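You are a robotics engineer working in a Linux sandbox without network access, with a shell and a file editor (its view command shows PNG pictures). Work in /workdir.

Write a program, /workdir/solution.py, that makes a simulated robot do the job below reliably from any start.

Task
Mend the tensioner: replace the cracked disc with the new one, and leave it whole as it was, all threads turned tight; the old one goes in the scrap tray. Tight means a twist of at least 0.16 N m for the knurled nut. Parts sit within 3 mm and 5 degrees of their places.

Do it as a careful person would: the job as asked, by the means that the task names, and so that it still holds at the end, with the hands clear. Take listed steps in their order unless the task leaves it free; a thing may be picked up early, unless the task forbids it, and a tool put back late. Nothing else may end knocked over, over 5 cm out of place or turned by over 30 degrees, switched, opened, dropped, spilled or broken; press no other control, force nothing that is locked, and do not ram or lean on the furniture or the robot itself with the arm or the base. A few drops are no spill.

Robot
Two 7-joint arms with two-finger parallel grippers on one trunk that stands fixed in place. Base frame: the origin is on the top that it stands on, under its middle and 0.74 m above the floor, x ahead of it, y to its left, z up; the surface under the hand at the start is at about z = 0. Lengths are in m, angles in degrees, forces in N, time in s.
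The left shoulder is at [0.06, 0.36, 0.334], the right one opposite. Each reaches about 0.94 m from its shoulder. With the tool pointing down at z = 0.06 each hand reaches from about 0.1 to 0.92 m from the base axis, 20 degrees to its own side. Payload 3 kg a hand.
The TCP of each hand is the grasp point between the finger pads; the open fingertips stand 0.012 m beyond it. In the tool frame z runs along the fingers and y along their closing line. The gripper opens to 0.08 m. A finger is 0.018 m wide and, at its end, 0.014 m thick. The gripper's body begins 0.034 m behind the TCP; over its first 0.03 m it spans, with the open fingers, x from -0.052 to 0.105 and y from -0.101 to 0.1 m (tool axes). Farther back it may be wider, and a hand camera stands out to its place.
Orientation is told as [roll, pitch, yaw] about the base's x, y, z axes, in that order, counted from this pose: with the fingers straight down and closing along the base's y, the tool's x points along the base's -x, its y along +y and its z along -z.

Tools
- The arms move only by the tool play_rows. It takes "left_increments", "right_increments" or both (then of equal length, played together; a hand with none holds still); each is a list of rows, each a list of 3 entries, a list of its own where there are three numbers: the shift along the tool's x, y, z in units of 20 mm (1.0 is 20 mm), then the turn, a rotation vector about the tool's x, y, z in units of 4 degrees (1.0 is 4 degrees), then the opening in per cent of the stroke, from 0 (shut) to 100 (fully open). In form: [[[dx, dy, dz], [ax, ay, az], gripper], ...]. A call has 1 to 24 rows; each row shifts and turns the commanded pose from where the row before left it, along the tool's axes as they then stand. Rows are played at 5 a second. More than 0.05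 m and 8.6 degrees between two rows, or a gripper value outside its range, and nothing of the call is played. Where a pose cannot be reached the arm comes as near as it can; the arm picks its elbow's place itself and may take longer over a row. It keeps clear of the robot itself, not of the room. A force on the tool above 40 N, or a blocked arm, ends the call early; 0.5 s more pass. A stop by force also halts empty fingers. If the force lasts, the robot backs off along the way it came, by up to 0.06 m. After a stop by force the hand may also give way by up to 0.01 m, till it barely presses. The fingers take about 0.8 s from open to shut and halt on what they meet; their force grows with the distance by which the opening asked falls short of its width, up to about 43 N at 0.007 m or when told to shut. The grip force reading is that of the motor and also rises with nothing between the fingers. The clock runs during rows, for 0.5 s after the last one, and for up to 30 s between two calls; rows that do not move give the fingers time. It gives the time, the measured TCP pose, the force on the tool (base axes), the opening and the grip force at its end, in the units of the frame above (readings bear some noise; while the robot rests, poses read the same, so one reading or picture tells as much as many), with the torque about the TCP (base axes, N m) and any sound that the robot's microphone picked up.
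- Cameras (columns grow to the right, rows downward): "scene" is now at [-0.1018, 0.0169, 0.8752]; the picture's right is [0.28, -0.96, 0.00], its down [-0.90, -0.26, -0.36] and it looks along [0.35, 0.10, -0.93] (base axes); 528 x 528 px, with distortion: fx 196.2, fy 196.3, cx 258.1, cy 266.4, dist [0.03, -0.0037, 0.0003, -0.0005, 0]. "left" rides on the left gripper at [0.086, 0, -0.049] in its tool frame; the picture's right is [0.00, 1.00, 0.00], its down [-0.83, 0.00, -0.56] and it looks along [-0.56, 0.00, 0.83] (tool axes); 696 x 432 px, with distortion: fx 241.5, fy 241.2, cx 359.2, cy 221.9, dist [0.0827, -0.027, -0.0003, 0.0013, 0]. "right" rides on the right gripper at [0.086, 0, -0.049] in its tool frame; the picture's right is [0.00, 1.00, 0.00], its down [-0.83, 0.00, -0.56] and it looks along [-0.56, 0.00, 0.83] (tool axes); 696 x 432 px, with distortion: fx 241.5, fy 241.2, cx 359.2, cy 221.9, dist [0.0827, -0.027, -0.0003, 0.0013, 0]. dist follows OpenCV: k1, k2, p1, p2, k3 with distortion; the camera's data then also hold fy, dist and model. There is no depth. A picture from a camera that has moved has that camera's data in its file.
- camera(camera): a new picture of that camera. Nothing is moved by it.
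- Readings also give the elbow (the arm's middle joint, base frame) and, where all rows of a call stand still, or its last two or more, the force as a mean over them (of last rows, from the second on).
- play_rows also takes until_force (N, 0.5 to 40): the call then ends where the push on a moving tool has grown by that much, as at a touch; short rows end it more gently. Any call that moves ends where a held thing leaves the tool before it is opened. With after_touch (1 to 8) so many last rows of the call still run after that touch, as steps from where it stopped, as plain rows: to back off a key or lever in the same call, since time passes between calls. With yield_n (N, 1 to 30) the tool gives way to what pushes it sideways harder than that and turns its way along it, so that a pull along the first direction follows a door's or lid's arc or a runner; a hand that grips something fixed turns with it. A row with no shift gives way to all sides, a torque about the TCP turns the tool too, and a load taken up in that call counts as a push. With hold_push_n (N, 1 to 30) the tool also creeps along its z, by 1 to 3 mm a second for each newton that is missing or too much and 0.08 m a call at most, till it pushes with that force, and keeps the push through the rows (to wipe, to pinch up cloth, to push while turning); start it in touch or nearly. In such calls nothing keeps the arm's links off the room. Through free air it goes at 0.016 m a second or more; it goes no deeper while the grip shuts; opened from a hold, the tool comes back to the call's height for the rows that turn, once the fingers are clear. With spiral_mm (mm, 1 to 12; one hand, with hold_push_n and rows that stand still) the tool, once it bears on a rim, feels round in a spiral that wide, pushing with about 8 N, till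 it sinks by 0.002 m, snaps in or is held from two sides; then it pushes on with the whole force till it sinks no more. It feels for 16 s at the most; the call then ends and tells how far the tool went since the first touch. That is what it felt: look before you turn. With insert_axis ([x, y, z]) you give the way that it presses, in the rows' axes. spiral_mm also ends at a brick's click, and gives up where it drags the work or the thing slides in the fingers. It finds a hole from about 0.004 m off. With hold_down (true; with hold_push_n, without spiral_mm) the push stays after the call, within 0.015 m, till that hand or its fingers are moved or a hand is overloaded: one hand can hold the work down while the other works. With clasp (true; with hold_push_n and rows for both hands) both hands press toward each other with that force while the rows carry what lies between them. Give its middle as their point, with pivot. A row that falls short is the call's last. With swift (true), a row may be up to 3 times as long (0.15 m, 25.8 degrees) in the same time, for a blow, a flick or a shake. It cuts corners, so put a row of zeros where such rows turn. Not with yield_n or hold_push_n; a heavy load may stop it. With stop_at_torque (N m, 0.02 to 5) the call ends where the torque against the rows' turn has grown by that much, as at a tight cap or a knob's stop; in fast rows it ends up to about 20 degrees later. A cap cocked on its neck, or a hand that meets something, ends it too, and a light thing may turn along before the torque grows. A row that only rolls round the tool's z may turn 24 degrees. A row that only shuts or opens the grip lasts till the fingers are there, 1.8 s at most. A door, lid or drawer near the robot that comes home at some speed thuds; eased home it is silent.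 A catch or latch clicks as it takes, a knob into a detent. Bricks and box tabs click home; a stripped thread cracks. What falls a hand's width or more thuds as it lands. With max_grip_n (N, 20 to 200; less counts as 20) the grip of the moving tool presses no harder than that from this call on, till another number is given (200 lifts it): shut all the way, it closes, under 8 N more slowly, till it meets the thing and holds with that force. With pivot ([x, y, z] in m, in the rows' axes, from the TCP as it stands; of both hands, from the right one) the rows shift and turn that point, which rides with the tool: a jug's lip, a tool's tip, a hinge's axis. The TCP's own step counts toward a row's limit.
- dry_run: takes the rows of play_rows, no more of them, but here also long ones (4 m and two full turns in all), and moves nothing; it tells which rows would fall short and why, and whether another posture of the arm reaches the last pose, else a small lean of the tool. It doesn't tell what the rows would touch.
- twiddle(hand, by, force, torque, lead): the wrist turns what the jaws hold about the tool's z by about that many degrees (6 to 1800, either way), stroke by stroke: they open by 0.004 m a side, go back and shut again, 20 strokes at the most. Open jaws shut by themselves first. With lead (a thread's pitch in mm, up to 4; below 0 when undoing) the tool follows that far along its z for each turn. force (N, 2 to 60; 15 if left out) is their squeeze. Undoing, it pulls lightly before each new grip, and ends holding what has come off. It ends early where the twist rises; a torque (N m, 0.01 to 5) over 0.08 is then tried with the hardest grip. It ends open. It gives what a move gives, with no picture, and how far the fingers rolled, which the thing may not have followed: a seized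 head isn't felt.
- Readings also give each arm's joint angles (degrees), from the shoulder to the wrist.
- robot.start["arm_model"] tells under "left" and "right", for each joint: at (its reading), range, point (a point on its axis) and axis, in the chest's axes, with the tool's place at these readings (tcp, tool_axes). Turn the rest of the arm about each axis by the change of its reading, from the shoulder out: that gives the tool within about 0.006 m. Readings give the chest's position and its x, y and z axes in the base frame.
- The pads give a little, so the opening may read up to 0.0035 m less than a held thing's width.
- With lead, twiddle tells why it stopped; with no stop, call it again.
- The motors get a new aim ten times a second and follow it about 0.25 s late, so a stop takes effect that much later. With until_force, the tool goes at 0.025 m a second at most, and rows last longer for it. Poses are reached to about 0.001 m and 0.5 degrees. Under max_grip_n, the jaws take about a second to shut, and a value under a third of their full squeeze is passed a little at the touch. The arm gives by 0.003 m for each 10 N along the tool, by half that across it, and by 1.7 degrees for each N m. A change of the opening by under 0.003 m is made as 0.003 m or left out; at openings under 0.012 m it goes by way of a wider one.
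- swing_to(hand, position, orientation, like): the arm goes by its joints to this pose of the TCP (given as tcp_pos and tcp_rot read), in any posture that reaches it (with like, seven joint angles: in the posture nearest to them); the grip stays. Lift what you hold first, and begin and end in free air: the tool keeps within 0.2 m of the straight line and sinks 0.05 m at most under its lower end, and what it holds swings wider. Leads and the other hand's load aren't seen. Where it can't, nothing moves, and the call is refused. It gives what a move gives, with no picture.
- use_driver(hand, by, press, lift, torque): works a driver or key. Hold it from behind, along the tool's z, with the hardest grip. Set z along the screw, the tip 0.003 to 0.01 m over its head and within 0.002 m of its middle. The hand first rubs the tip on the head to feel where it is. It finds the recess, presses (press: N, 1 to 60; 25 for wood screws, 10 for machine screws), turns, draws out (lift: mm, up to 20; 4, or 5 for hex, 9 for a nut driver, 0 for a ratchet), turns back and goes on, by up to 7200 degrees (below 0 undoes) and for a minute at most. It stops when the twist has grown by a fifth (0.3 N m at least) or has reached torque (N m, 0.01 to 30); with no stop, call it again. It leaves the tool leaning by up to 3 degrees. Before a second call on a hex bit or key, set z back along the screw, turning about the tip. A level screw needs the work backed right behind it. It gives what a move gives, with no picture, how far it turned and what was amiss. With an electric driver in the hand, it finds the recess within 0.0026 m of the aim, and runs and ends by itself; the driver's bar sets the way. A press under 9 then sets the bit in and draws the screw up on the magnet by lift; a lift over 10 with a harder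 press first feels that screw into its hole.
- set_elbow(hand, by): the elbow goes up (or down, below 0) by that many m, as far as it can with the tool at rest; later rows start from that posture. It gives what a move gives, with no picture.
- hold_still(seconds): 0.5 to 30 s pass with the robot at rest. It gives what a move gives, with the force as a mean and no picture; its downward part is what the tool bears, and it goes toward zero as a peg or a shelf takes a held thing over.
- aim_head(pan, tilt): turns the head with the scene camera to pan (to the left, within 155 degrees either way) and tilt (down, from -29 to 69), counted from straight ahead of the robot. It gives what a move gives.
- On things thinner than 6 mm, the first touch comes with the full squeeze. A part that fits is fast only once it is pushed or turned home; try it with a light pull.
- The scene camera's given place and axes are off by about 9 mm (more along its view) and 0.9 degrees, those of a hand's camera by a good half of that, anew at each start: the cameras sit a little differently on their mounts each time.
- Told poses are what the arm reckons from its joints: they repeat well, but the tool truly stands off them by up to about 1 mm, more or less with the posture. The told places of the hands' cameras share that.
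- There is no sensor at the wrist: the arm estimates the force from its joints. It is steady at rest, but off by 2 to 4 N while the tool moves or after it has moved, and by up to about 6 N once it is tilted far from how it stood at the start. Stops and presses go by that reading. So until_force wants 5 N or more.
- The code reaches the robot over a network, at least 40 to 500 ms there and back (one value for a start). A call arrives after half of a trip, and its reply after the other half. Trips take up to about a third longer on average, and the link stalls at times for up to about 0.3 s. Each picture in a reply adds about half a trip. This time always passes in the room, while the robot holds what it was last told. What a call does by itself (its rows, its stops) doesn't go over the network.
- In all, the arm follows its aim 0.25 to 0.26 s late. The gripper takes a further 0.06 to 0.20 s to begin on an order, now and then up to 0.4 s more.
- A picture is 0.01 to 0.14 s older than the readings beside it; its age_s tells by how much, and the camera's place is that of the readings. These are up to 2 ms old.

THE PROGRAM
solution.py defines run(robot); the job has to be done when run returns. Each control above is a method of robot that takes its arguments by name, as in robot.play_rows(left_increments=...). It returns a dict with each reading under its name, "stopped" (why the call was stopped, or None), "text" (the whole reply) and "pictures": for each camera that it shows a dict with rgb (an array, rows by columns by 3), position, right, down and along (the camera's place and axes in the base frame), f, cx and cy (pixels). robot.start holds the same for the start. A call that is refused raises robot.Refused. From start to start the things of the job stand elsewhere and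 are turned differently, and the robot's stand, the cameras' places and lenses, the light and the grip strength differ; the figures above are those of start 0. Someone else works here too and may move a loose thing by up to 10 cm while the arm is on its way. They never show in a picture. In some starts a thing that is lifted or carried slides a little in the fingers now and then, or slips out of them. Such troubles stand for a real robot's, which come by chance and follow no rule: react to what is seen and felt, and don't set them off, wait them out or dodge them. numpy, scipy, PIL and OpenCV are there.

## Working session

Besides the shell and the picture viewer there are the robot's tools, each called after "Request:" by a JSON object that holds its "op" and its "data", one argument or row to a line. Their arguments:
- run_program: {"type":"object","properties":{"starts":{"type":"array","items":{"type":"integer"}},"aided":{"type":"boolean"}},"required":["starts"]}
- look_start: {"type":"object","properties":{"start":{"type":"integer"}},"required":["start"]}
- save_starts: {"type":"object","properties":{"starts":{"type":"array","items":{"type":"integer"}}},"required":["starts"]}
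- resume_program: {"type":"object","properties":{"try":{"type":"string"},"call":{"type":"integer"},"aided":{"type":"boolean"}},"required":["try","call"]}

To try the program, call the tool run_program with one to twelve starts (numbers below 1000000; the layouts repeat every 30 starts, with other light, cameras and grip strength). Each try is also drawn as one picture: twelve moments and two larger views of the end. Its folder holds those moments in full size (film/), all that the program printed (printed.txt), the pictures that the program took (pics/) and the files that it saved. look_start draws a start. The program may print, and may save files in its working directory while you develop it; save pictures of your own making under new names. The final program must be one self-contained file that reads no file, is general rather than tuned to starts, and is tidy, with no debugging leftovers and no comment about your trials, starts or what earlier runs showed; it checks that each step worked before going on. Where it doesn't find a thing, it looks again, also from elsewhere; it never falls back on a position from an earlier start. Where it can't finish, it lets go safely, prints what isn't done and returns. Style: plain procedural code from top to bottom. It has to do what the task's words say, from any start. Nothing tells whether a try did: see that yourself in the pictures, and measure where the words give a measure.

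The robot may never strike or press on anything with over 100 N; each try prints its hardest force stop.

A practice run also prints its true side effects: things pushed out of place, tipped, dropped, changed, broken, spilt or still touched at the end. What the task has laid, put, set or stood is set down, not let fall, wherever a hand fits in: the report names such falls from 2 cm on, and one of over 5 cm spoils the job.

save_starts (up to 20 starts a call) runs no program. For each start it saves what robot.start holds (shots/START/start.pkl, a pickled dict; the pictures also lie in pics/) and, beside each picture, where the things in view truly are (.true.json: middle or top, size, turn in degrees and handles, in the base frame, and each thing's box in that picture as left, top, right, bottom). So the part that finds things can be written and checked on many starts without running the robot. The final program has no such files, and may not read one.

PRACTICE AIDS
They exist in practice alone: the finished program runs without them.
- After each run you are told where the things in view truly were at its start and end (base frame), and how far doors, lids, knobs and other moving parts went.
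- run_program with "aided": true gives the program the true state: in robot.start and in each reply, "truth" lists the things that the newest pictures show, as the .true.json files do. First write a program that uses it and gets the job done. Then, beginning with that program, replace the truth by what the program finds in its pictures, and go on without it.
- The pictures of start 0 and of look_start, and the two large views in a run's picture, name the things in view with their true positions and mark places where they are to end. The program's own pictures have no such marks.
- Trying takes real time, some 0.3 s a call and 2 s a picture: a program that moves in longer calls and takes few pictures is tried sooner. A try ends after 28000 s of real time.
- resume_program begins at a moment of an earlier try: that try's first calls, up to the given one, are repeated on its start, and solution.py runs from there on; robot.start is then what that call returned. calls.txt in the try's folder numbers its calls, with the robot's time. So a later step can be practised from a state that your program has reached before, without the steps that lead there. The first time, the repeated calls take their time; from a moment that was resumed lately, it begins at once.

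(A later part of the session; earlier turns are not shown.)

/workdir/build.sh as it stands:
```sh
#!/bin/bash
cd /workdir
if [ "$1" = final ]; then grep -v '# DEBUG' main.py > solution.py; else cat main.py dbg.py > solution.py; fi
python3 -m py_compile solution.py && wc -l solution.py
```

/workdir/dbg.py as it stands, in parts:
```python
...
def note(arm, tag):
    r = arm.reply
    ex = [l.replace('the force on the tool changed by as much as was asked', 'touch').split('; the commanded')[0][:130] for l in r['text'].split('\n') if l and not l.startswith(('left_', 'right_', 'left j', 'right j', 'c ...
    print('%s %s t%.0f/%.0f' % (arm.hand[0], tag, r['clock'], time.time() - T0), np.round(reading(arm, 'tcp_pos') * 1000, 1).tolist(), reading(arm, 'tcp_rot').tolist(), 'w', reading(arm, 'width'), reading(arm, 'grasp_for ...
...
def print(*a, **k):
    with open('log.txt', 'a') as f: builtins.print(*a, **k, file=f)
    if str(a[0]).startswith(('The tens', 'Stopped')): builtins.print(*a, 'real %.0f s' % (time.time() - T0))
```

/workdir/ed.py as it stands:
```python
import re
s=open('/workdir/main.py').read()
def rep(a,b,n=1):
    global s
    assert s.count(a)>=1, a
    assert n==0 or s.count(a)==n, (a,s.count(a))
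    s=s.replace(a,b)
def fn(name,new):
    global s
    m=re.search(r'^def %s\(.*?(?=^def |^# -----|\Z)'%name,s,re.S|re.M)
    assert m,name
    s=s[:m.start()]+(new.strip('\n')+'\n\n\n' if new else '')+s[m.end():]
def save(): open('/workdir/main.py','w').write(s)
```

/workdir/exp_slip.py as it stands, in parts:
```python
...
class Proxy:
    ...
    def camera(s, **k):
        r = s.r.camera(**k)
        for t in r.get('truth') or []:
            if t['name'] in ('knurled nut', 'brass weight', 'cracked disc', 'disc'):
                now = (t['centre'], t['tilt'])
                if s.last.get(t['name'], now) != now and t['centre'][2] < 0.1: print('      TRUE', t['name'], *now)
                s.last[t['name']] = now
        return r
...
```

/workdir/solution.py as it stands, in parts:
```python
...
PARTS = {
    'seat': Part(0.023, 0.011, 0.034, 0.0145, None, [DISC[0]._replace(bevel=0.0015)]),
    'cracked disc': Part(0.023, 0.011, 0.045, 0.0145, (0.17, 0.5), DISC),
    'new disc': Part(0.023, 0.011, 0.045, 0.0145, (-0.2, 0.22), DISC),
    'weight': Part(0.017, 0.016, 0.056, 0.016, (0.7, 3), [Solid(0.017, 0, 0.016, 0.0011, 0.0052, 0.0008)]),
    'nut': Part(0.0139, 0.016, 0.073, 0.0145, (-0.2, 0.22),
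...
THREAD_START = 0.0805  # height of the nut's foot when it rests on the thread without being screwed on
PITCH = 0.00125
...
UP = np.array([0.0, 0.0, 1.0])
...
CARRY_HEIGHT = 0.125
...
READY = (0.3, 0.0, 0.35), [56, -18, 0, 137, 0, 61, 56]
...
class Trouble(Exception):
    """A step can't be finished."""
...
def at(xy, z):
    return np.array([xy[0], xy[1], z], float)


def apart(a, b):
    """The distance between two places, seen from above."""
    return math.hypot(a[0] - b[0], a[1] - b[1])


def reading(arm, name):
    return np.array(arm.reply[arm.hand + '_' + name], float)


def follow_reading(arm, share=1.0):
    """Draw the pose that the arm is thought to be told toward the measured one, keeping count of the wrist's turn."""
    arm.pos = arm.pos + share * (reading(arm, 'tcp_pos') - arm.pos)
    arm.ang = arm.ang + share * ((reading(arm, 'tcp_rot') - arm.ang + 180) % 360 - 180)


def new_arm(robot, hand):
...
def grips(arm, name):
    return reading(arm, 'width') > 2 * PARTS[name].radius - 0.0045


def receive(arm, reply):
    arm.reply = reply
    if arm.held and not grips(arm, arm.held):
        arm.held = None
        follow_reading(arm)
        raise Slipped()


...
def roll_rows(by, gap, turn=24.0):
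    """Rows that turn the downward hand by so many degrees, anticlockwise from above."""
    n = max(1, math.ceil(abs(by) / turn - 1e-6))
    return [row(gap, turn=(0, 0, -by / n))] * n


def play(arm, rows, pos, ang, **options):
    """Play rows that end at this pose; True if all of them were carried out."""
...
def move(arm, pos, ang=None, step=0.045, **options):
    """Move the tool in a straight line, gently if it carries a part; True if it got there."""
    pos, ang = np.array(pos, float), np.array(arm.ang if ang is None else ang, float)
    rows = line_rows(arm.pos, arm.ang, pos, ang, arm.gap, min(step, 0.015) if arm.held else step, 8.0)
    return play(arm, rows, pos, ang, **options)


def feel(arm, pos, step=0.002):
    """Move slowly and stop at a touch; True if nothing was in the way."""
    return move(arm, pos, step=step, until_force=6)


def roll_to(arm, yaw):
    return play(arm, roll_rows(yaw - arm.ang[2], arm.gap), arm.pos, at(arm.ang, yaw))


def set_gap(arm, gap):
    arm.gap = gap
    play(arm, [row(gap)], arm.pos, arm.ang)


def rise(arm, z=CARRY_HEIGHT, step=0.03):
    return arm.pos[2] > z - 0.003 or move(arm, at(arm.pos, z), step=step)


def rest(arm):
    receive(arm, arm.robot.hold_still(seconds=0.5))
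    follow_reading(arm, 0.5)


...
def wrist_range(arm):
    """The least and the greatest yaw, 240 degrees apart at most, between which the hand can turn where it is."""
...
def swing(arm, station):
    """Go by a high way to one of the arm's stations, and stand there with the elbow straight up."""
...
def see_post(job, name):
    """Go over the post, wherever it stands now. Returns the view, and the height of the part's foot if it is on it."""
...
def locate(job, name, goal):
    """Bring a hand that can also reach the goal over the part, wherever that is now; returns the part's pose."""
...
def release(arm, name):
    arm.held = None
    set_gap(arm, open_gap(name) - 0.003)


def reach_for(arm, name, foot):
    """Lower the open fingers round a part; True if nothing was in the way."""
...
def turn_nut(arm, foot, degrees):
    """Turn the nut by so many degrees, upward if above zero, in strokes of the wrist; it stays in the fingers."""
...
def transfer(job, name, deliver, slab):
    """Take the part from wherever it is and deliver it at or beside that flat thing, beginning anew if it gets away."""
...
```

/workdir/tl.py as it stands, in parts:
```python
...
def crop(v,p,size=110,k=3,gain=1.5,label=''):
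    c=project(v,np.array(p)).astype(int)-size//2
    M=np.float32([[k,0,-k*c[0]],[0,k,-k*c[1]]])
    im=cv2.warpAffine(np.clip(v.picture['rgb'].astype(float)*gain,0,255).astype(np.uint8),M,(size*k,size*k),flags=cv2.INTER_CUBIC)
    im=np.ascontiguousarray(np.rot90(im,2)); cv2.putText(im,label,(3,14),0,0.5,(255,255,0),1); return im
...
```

View /workdir/tmp/a.png

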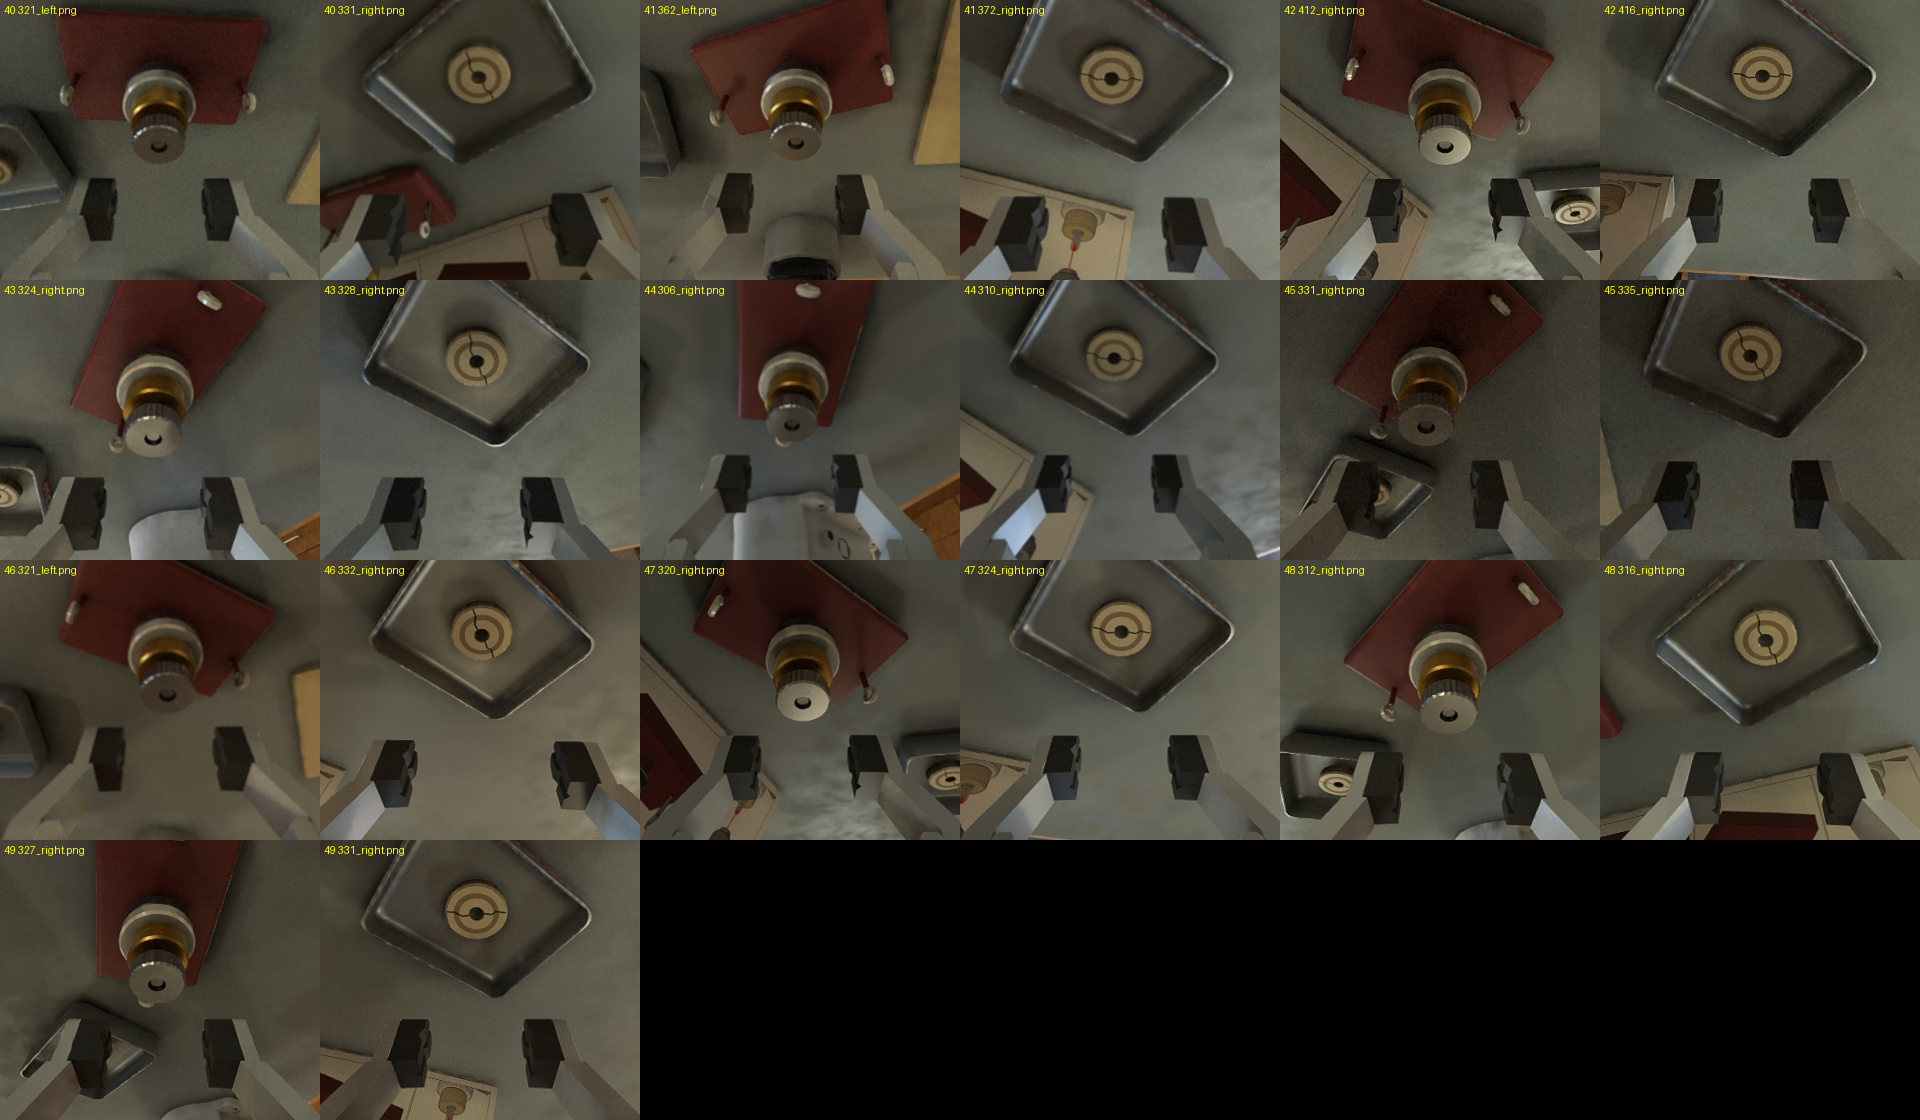

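View /workdir/runs/032_start42/film.png

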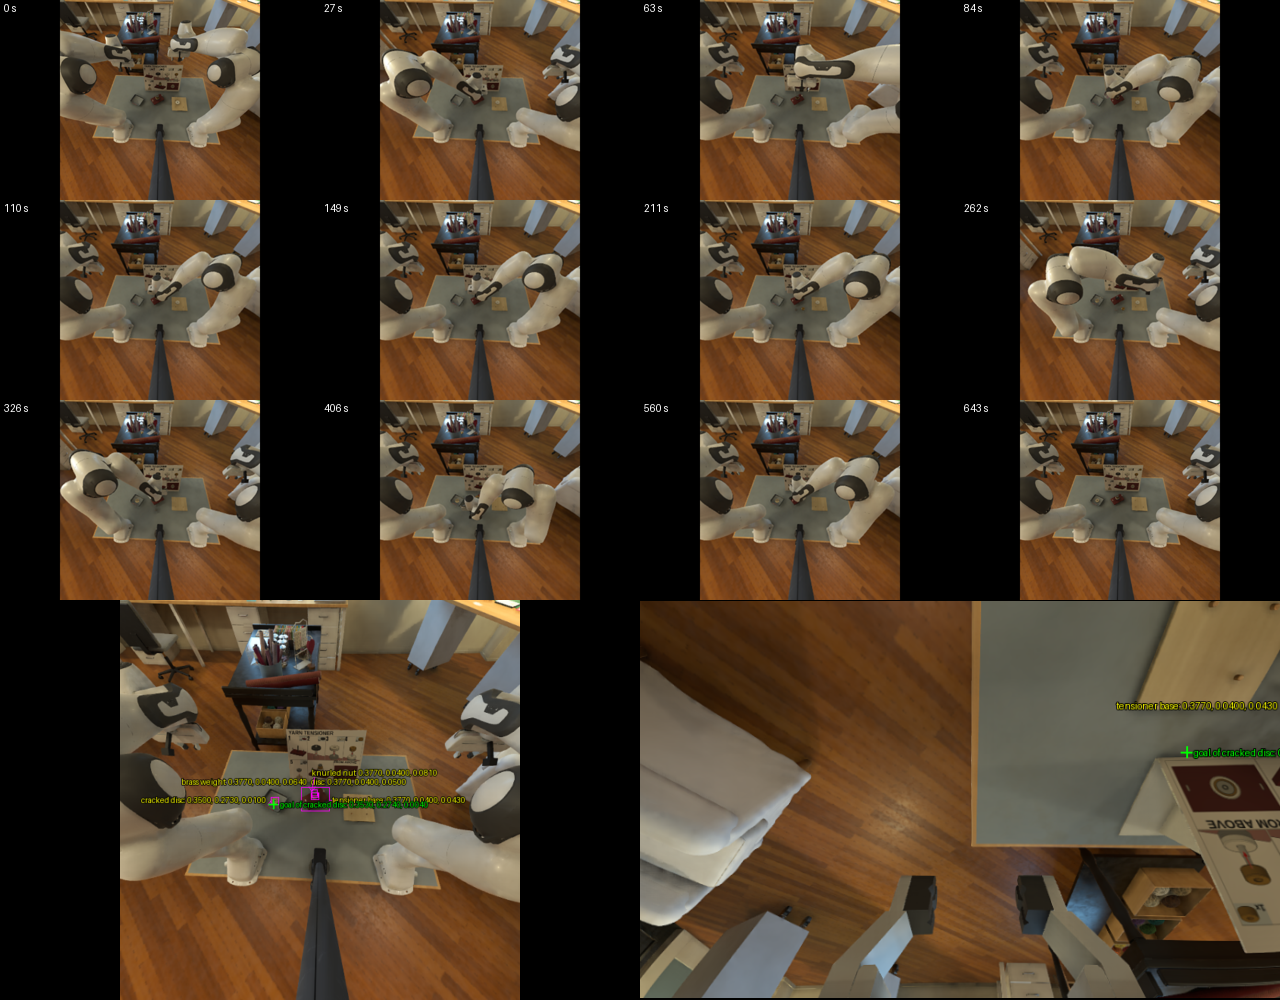

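```bash
cd /workdir && for s in 40 41 42 43 44 45 46 47 48 49; do echo "$s pics $(ls runs/032_start$s/pics/*.png | wc -l) twiddles $(grep -c twiddle runs/032_start$s/calls.txt) last: $(tail -1 runs/032_start$s/calls.txt)"; done
cat > exp_twist.py <<'E'

def run(robot):
    post = np.array([t for t in robot.start['truth'] if t['name'] == 'tensioner base'][0]['centre'])
    arm = max([new_arm(robot, 'left'), new_arm(robot, 'right')], key=lambda a: apart(post, a.shoulder))
    swing(arm, READY)
    move(arm, at(post, 0.125), (0, 0, -arm.side * 60))
    reach_for(arm, 'nut', at(post, 0.073))
    set_gap(arm, 0.0)
    def tz():
        receive(arm, robot.hold_still(seconds=0.6))
        return reading(arm, 'tcp_rot')[2], reading(arm, 'torque')[2]
    print('rest', tz(), tz(), reading(arm, 'grasp_force'))
    for way, n in ((-1, 6), (1, 22)):
        out = []
        for i in range(n):
            roll_to(arm, arm.ang[2] + way * 1.0)
            out.append('%.1f:%.3f' % tz())
        t = {t['name']: t['yaw'] for t in robot.camera(camera='scene').get('truth') or []}
        print('tighter' if way < 0 else 'looser', ' '.join(out), t)
    release(arm, 'nut'); rise(arm, 0.2)
    print('free', tz())
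E
(cat old/solution_v4.py exp_twist.py) > solution.py; python3 -m py_compile solution.py
python3 - <<'E'
import glob
from PIL import Image, ImageDraw
tiles=[]
for s in (41,42):
    pics=sorted(glob.glob(f'/workdir/runs/032_start{s}/pics/*.png'))[13:]
    for p in pics:
        im=Image.open(p).convert('RGB').crop((180,90,540,400)).resize((216,186)); ImageDraw.Draw(im).text((4,4),f'{s} {p.split("/")[-1][:5]}',fill='yellow'); tiles.append(im)
W,H=tiles[0].size
out=Image.new('RGB',(W*9,H*((len(tiles)+8)//9)))
for i,t in enumerate(tiles): out.paste(t,((i%9)*W,(i//9)*H))
out.save('/workdir/tmp/a.png')
E
```

```text
40 pics 40 twiddles 1 last: 294 484.5 s swing_to
41 pics 40 twiddles 1 last: 329 601.4 s swing_to
42 pics 49 twiddles 1 last: 371 643.0 s swing_to
43 pics 40 twiddles 1 last: 288 555.1 s swing_to
44 pics 39 twiddles 1 last: 273 473.0 s swing_to
45 pics 41 twiddles 1 last: 296 509.2 s swing_to
46 pics 41 twiddles 1 last: 293 508.8 s swing_to
47 pics 39 twiddles 1 last: 285 545.8 s swing_to
48 pics 39 twiddles 1 last: 277 487.7 s swing_to
49 pics 39 twiddles 1 last: 291 511.1 s swing_to
```

View /workdir/tmp/a.png

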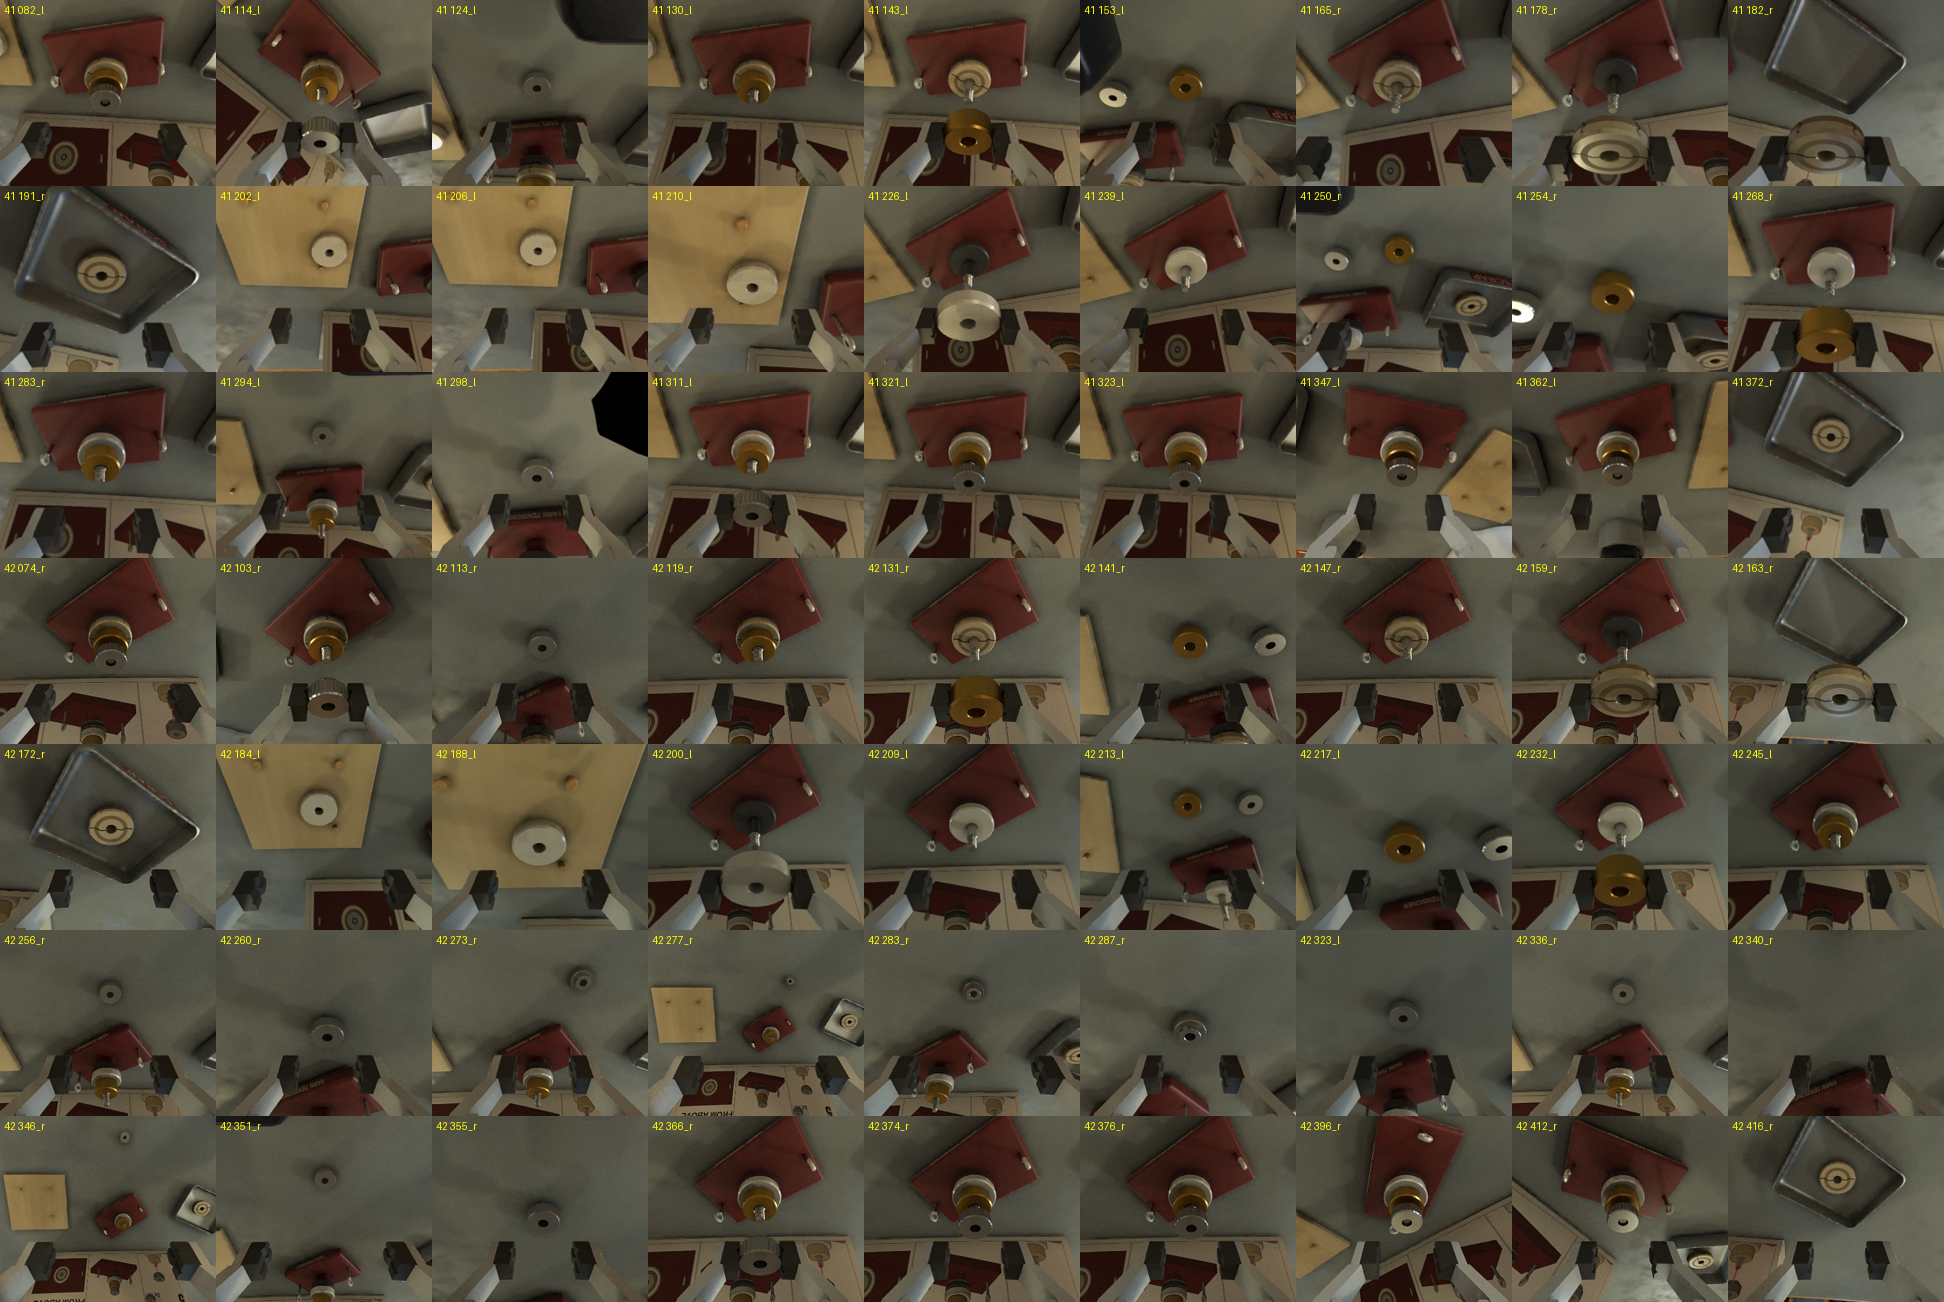

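```bash
cd /workdir && python3 - <<'E'
import glob
from PIL import Image, ImageDraw
tiles=[]
for s in (40,43,45,46):
    pics=sorted(glob.glob(f'/workdir/runs/032_start{s}/pics/*.png'))[13:]
    row=[]
    for p in pics:
        im=Image.open(p).convert('RGB').crop((200,110,520,390)).resize((140,122)); ImageDraw.Draw(im).text((4,4),f'{s} {p.split("/")[-1][:5]}',fill='yellow'); row.append(im)
    tiles+=row+[Image.new('RGB',(140,122))]*(28-len(row))
W,H=tiles[0].size
out=Image.new('RGB',(W*14,H*8))
for i,t in enumerate(tiles): out.paste(t,((i%14)*W,(i//14)*H))
out.save('/workdir/tmp/a.png')
E
```

```text
(no output)
```

View /workdir/tmp/a.png

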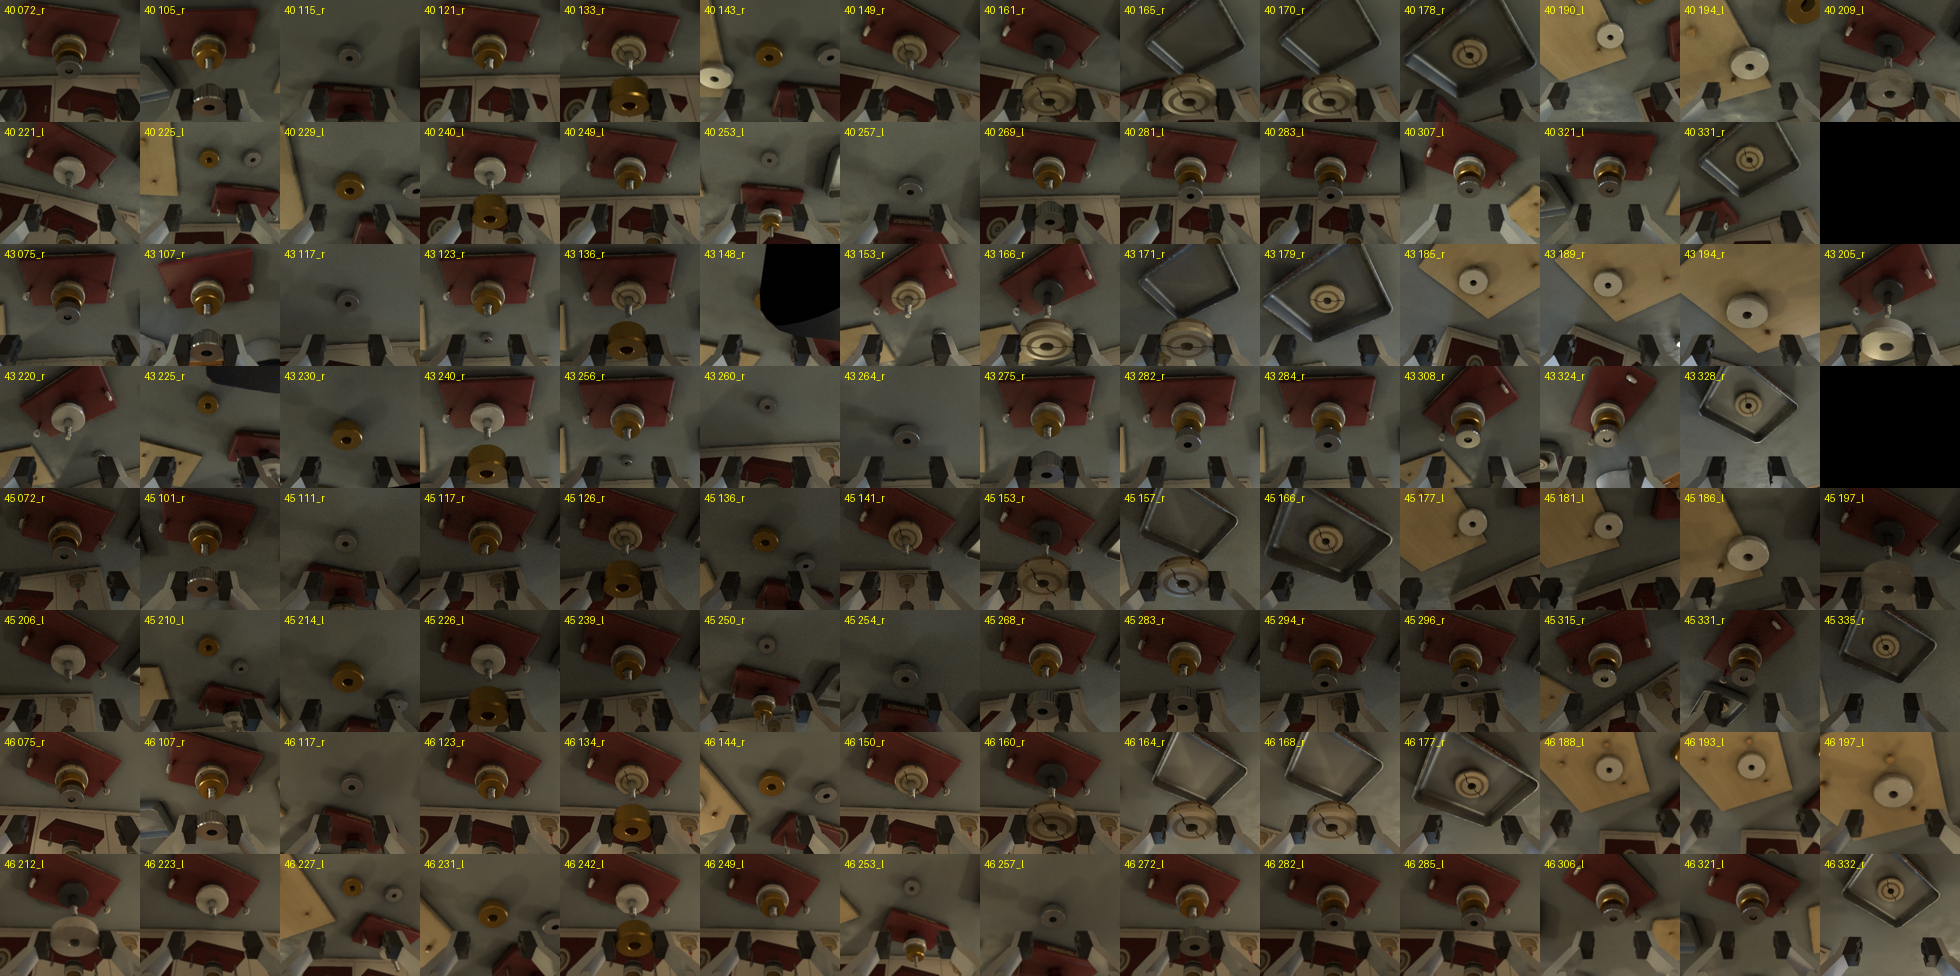

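Request:
{"op": "resume_program", "data": {
  "try": "032_start44",
  "call": 273,
  "aided": true
}}

```text
start 44: the program ran to its end; ended at 551 s after 71 calls; force stops 0; side effects: none; picture: runs/033_start44/film.png
truly, at the start (base frame, m): tensioner base middle [0.199, 0.111, 0.043], turned -65.0 degrees; disc middle [0.315, -0.096, 0.014], turned -1.0 degrees; brass weight middle [0.199, 0.111, 0.064], turned -65.0 degrees; knurled nut middle [0.199, 0.111, 0.081], turned -65.0 degrees; cracked disc middle [0.199, 0.111, 0.05], turned -65.0 degrees; scrap tin top [0.346, 0.256, 0.004], turned -88.0 degrees; tensioner leaflet middle [0.574, 0.142, 0.133], turned -102.0 degrees; scrap tray middle [0.346, 0.256, 0.013], turned -88.0 degrees; tensioner parts board middle [0.313, -0.1, 0.008], turned -97.0 degrees
truly, at the end (base frame, m): tensioner base middle [0.199, 0.111, 0.043], turned -65.0 degrees; seat plate middle [0.199, 0.111, 0.039], turned -65.0 degrees; disc middle [0.199, 0.111, 0.05], turned -1.0 degrees; brass weight middle [0.198, 0.111, 0.064], turned -65.0 degrees; knurled nut middle [0.199, 0.111, 0.081], turned -30.0 degrees; cracked disc middle [0.345, 0.256, 0.01], turned -25.0 degrees; scrap tin top [0.346, 0.256, 0.004], turned -88.0 degrees; scrap tray middle [0.346, 0.256, 0.013], turned -88.0 degrees; tensioner parts board middle [0.313, -0.1, 0.008], turned -97.0 degrees; tensioner leaflet middle [0.574, 0.142, 0.133], turned -102.0 degrees
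rest (np.float64(60.0), np.float64(0.01)) (np.float64(60.0), np.float64(0.02)) 35.8
tighter 59.5:0.270 58.6:0.280 57.7:0.300 56.8:0.300 55.4:0.290 54.5:0.300 {'tensioner base': -65.0, 'cracked disc': -25.0, 'scrap tin': -88.0, 'scrap tray': -88.0, 'tensioner parts board': -97.0, 'tensioner leaflet': -102.0}
looser 55.1:-0.030 55.8:-0.080 56.6:-0.160 57.6:-0.240 58.6:-0.270 59.4:-0.310 60.5:-0.250 61.5:-0.280 62.6:-0.250 63.4:-0.210 64.5:-0.240 65.6:-0.220 66.6:-0.220 67.6:-0.210 68.6:-0.210 69.7:-0.200 70.3:-0.230 71.5:-0.170 72.8:-0.110 73.5:-0.120 74.9:-0.180 75.7:-0.200 {'tensioner base': -65.0, 'cracked disc': -25.0, 'scrap tin': -88.0, 'scrap tray': -88.0, 'tensioner parts board': -97.0, 'tensioner leaflet': -102.0}
free (np.float64(75.7), np.float64(-0.14))
```

```bash
cd /workdir && cat > exp_twist.py <<'E'

def run(robot):
    post = np.array([t for t in robot.start['truth'] if t['name'] == 'tensioner base'][0]['centre'])
    arm = max([new_arm(robot, 'left'), new_arm(robot, 'right')], key=lambda a: apart(post, a.shoulder))
    swing(arm, READY)
    move(arm, at(post, 0.125), (0, 0, -arm.side * 60))
    reach_for(arm, 'nut', at(post, 0.073))
    def tz():
        receive(arm, robot.hold_still(seconds=0.6))
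        return reading(arm, 'torque')[2]
    def sweep(tag, way, n, step):
        out = []
        for i in range(n):
            roll_to(arm, arm.ang[2] + way * step)
            out.append('%.2f' % tz())
        print(tag, ' '.join(out))
    sweep('free looser', 1, 8, 1.0)
    sweep('free tighter', -1, 8, 1.0)
    set_gap(arm, 0.0)
    sweep('held tighter', -1, 5, 1.0)
    sweep('held looser', 1, 12, 1.0)
    sweep('held looser by 5', 1, 20, 5.0)
    release(arm, 'nut')
    sweep('free looser', 1, 4, 1.0)
    sweep('free tighter', -1, 8, 1.0)
    rise(arm, 0.2)
E
(cat old/solution_v4.py exp_twist.py) > solution.py; python3 -m py_compile solution.py
```

```text
(no output)
```

Request:
{"op": "resume_program", "data": {
  "try": "032_start44",
  "call": 273,
  "aided": true
}}

```text
start 44: the program ran to its end; ended at 620 s after 138 calls; force stops 0; side effects: none; picture: runs/034_start44/film.png
truly, at the start (base frame, m): tensioner base middle [0.199, 0.111, 0.043], turned -65.0 degrees; disc middle [0.315, -0.096, 0.014], turned -1.0 degrees; brass weight middle [0.199, 0.111, 0.064], turned -65.0 degrees; knurled nut middle [0.199, 0.111, 0.081], turned -65.0 degrees; cracked disc middle [0.199, 0.111, 0.05], turned -65.0 degrees; scrap tin top [0.346, 0.256, 0.004], turned -88.0 degrees; tensioner leaflet middle [0.574, 0.142, 0.133], turned -102.0 degrees; scrap tray middle [0.346, 0.256, 0.013], turned -88.0 degrees; tensioner parts board middle [0.313, -0.1, 0.008], turned -97.0 degrees
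truly, at the end (base frame, m): tensioner base middle [0.199, 0.111, 0.043], turned -65.0 degrees; seat plate middle [0.199, 0.111, 0.039], turned -65.0 degrees; disc middle [0.199, 0.111, 0.05], turned -1.0 degrees; brass weight middle [0.198, 0.111, 0.064], turned -65.0 degrees; knurled nut middle [0.199, 0.111, 0.081], turned 62.0 degrees; cracked disc middle [0.345, 0.256, 0.01], turned -25.0 degrees; scrap tin top [0.346, 0.256, 0.004], turned -88.0 degrees; scrap tray middle [0.346, 0.256, 0.013], turned -88.0 degrees; tensioner parts board middle [0.313, -0.1, 0.008], turned -97.0 degrees; tensioner leaflet middle [0.574, 0.142, 0.133], turned -102.0 degrees
free looser -0.06 -0.05 -0.06 -0.08 -0.12 -0.11 -0.06 -0.12
free tighter -0.11 -0.13 -0.14 -0.11 -0.13 -0.14 -0.15 -0.14
held tighter 0.11 0.06 -0.01 -0.02 -0.03
held looser -0.29 -0.43 -0.46 -0.55 -0.58 -0.54 -0.54 -0.61 -0.59 -0.65 -0.62 -0.61
held looser by 5 -0.37 -0.28 -0.17 -0.08 0.04 -0.03 -0.10 -0.05 -0.13 -0.06 -0.03 -0.10 -0.14 -0.10 -0.10 -0.07 -0.14 -0.11 -0.08 -0.02
free looser 0.01 0.01 0.00 -0.02
free tighter -0.08 -0.05 -0.08 -0.13 -0.12 -0.14 -0.11 -0.17
```

Request:
{"op": "resume_program", "data": {
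  "try": "032_start49",
  "call": 291,
  "aided": true
}}

```text
start 49: the program ran to its end; ended at 665 s after 142 calls; force stops 0; side effects: none; picture: runs/035_start49/film.png
truly, at the start (base frame, m): tensioner base middle [0.273, 0.01, 0.043], turned -77.0 degrees; disc middle [0.362, -0.193, 0.014], turned -51.0 degrees; brass weight middle [0.273, 0.01, 0.064], turned -77.0 degrees; knurled nut middle [0.273, 0.01, 0.081], turned -77.0 degrees; cracked disc middle [0.273, 0.01, 0.05], turned -77.0 degrees; scrap tin top [0.28, 0.214, 0.004], turned -107.0 degrees; tensioner leaflet middle [0.603, 0.114, 0.133], turned -96.0 degrees; scrap tray middle [0.28, 0.214, 0.013], turned -107.0 degrees; tensioner parts board middle [0.377, -0.212, 0.008], turned -93.0 degrees
truly, at the end (base frame, m): tensioner base middle [0.273, 0.01, 0.043], turned -77.0 degrees; seat plate middle [0.273, 0.01, 0.039], turned -76.0 degrees; disc middle [0.273, 0.01, 0.05], turned -61.0 degrees; brass weight middle [0.273, 0.01, 0.064], turned -75.0 degrees; knurled nut middle [0.273, 0.01, 0.081], turned 26.0 degrees; cracked disc middle [0.279, 0.214, 0.01], turned -36.0 degrees; scrap tin top [0.28, 0.214, 0.004], turned -107.0 degrees; scrap tray middle [0.28, 0.214, 0.013], turned -107.0 degrees; tensioner parts board middle [0.377, -0.212, 0.008], turned -93.0 degrees; tensioner leaflet middle [0.603, 0.114, 0.133], turned -96.0 degrees
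free looser 0.00 0.11 0.07 0.12 0.10 0.10 0.12 0.13
free tighter 0.13 0.03 0.13 0.07 0.09 0.07 0.06 0.08
held tighter 0.21 0.08 0.10 0.02 0.17
held looser -0.27 -0.30 -0.18 -0.15 -0.31 -0.28 -0.28 -0.17 -0.25 -0.16 -0.27 -0.16
held looser by 5 0.01 0.00 0.08 -0.03 0.11 -0.06 0.02 0.05 0.01 0.01 0.09 0.01 0.00 0.03 0.07 -0.02 0.03 0.02 0.05 0.14
free looser 0.18 0.17 0.20 0.14
free tighter 0.08 -0.01 -0.09 -0.09 0.04 0.02 0.03 0.05
```

```bash
cd /workdir && cp old/solution_v4.py solution.py && md5sum solution.py
```

```text
445b1ad00eac29f001e47a87158e80bc  solution.py
```

```bash
cd /workdir && cat > exp_twist.py <<'E'

def run(robot):
    post = np.array([t for t in robot.start['truth'] if t['name'] == 'tensioner base'][0]['centre'])
    arm = max([new_arm(robot, 'left'), new_arm(robot, 'right')], key=lambda a: apart(post, a.shoulder))
    swing(arm, READY)
    move(arm, at(post, 0.125), (0, 0, -arm.side * 60))
    def yaws():
        t = {t['name']: t['yaw'] for t in robot.camera(camera=arm.hand).get('truth') or []}
        return t.get('knurled nut'), t.get('tensioner base')
    def said():
        return [l[:90] for l in arm.reply['text'].split('\n') if l.startswith(('stopped', 'heard', 'fingers', 'strokes'))]
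    print('as left', yaws())
    reach_for(arm, 'nut', at(post, 0.073))
    for torque, back in ((0.22, 70), (0.22, 90), (0.22, 110), (0.1, 80), (0.16, 60), (0.22, 0), (0.3, 0), (0.3, 80), (0.4, 0)):
        roll_to(arm, -arm.side * 60 - back / 2)
        if back:
            set_gap(arm, 0.0); roll_to(arm, arm.ang[2] + back); release(arm, 'nut')
        roll_to(arm, -arm.side * 60)
        move(arm, at(post, 0.0875))
        before = yaws()
        receive(arm, robot.twiddle(hand=arm.hand, by=200 if back else 45, force=15, torque=torque, lead=1.25))
        follow_reading(arm); text = said()
        release(arm, 'nut')
        print(torque, before, '->', yaws(), text)
    rise(arm, 0.2)
E
(cat old/solution_v4.py exp_twist.py) > solution.py; python3 -m py_compile solution.py
```

```text
(no output)
```

Request:
{"op": "resume_program", "data": {
  "try": "032_start49",
  "call": 291,
  "aided": true
}}

```text
start 49: the program ran to its end; ended at 731 s after 92 calls; force stops 0; side effects: none; picture: runs/036_start49/film.png
truly, at the start (base frame, m): tensioner base middle [0.273, 0.01, 0.043], turned -77.0 degrees; disc middle [0.362, -0.193, 0.014], turned -51.0 degrees; brass weight middle [0.273, 0.01, 0.064], turned -77.0 degrees; knurled nut middle [0.273, 0.01, 0.081], turned -77.0 degrees; cracked disc middle [0.273, 0.01, 0.05], turned -77.0 degrees; scrap tin top [0.28, 0.214, 0.004], turned -107.0 degrees; tensioner leaflet middle [0.603, 0.114, 0.133], turned -96.0 degrees; scrap tray middle [0.28, 0.214, 0.013], turned -107.0 degrees; tensioner parts board middle [0.377, -0.212, 0.008], turned -93.0 degrees
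truly, at the end (base frame, m): tensioner base middle [0.273, 0.009, 0.043], turned -78.0 degrees; seat plate middle [0.273, 0.01, 0.039], turned -78.0 degrees; disc middle [0.274, 0.01, 0.05], turned -62.0 degrees; brass weight middle [0.273, 0.009, 0.064], turned -77.0 degrees; knurled nut middle [0.273, 0.009, 0.081], turned -91.0 degrees; cracked disc middle [0.279, 0.214, 0.01], turned -36.0 degrees; scrap tin top [0.28, 0.214, 0.004], turned -107.0 degrees; scrap tray middle [0.28, 0.214, 0.013], turned -107.0 degrees; tensioner parts board middle [0.377, -0.212, 0.008], turned -93.0 degrees; tensioner leaflet middle [0.603, 0.114, 0.133], turned -96.0 degrees
as left (-86.0, -77.0)
0.22 (-15.0, -77.0) -> (-90.0, -78.0) ['fingers rolled: 143.0', 'strokes: 4', 'stopped: the twist at the wrist rose to the torque asked for']
0.22 (0.0, -78.0) -> (-85.0, -78.0) ['fingers rolled: 82.0', 'strokes: 3', 'stopped: the twist at the wrist rose to the torque asked for']
0.22 (24.0, -78.0) -> (-82.0, -78.0) ['fingers rolled: 102.0', 'strokes: 3', 'stopped: the twist at the wrist rose to the torque asked for']
0.1 (-4.0, -78.0) -> (-69.0, -78.0) ['fingers rolled: 70.0', 'strokes: 3', 'stopped: the twist at the wrist rose to the torque asked for']
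0.16 (-9.0, -78.0) -> (-79.0, -78.0) ['fingers rolled: 63.0', 'strokes: 3', 'stopped: the twist at the wrist rose to the torque asked for']
0.22 (-79.0, -78.0) -> (-84.0, -78.0) ['fingers rolled: 1.0', 'strokes: 2', 'stopped: the twist at the wrist rose to the torque asked for']
0.3 (-84.0, -78.0) -> (-90.0, -78.0) ['fingers rolled: 34.0', 'strokes: 2', 'stopped: the twist at the wrist rose to the torque asked for']
0.3 (-10.0, -78.0) -> (-91.0, -78.0) ['fingers rolled: 200.0', 'strokes: 3']
0.4 (-91.0, -78.0) -> (-91.0, -78.0) ['fingers rolled: 45.0', 'strokes: 1']
```

```bash
cd /workdir && cp old/solution_v4.py solution.py
```

```text
(no output)
```

```bash
cd /workdir && python3 - <<'E'
exec(open('/workdir/ed.py').read())
fn('tighten','''
def nip_up(arm, torque):
    """Turn the nut by feel; True if the twist rose to this torque. The arm's estimate is rough, so it gets a bit more."""
    roll_to(arm, np.mean(wrist_range(arm)))
    receive(arm, arm.robot.twiddle(hand=arm.hand, by=480, force=15, torque=torque, lead=1000 * PITCH))
    note(arm, 'twiddled')  # DEBUG
    follow_reading(arm)
    if 'rose to the torque' not in arm.reply['text']:
        return False
    set_gap(arm, 0.0)
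    play(arm, roll_rows(-8, arm.gap, 2), arm.pos, arm.ang - UP * 8)
    rest(arm)
    return grips(arm, 'nut')


def tighten(job):
    """Run the nut down in long strokes till it is nearly home, then turn it tight by feel."""
    nut = PARTS['nut']
    torques = [0.22, 0.22, 0.19, 0.19]
    for _ in range(8):
        foot = locate(job, 'nut', job.slabs['base'])[:3]
        arm = job.arm
        if 'nut' not in job.on_post or foot[2] > THREAD_START + 0.002:
            transfer(job, 'nut', put_on_post, 'base')
            continue
        to_go = (min(foot[2], THREAD_START) - nut.home) / PITCH * 360
        tight = False
        if reach_for(arm, 'nut', foot):
            if to_go > 450:
                turn_nut(arm, foot[2], 180 - to_go)
            elif torques:
                tight = nip_up(arm, torques.pop(0))
        release(arm, 'nut')
        move(arm, at(arm.pos, CARRY_HEIGHT), (0, 0, arm.ang[2]), step=0.03)
        if tight:
            foot = see_post(job, 'nut')[1]
            if foot is not None and foot < nut.home + 0.0015:
                return
    raise Trouble('the nut could not be turned tight')
''')
save()
E
./build.sh final && cp solution.py old/solution_v5.py && md5sum solution.py && diff old/solution_v4.py solution.py
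```

```text
1289 solution.py
7691035a38939d402efac1668e550f50  solution.py
1190a1191,1203
> def nip_up(arm, torque):
>     """Turn the nut by feel; True if the twist rose to this torque. The arm's estimate is rough, so it gets a bit more."""
>     roll_to(arm, np.mean(wrist_range(arm)))
>     receive(arm, arm.robot.twiddle(hand=arm.hand, by=480, force=15, torque=torque, lead=1000 * PITCH))
>     follow_reading(arm)
>     if 'rose to the torque' not in arm.reply['text']:
>         return False
>     set_gap(arm, 0.0)
>     play(arm, roll_rows(-8, arm.gap, 2), arm.pos, arm.ang - UP * 8)
>     rest(arm)
>     return grips(arm, 'nut')
> 
> 
1203,1211c1216,1220
<         if not reach_for(arm, 'nut', foot):
<             pass
<         elif to_go > 450:
<             turn_nut(arm, foot[2], 180 - to_go)
<         elif torques:
<             roll_to(arm, np.mean(wrist_range(arm)))
<             receive(arm, job.robot.twiddle(hand=arm.hand, by=480, force=15, torque=torques.pop(0), lead=1000 * PITCH))
<             follow_reading(arm)
<             tight = 'rose to the torque' in arm.reply['text']
---
>         if reach_for(arm, 'nut', foot):
>             if to_go > 450:
>                 turn_nut(arm, foot[2], 180 - to_go)
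>             elif torques:
>                 tight = nip_up(arm, torques.pop(0))
```

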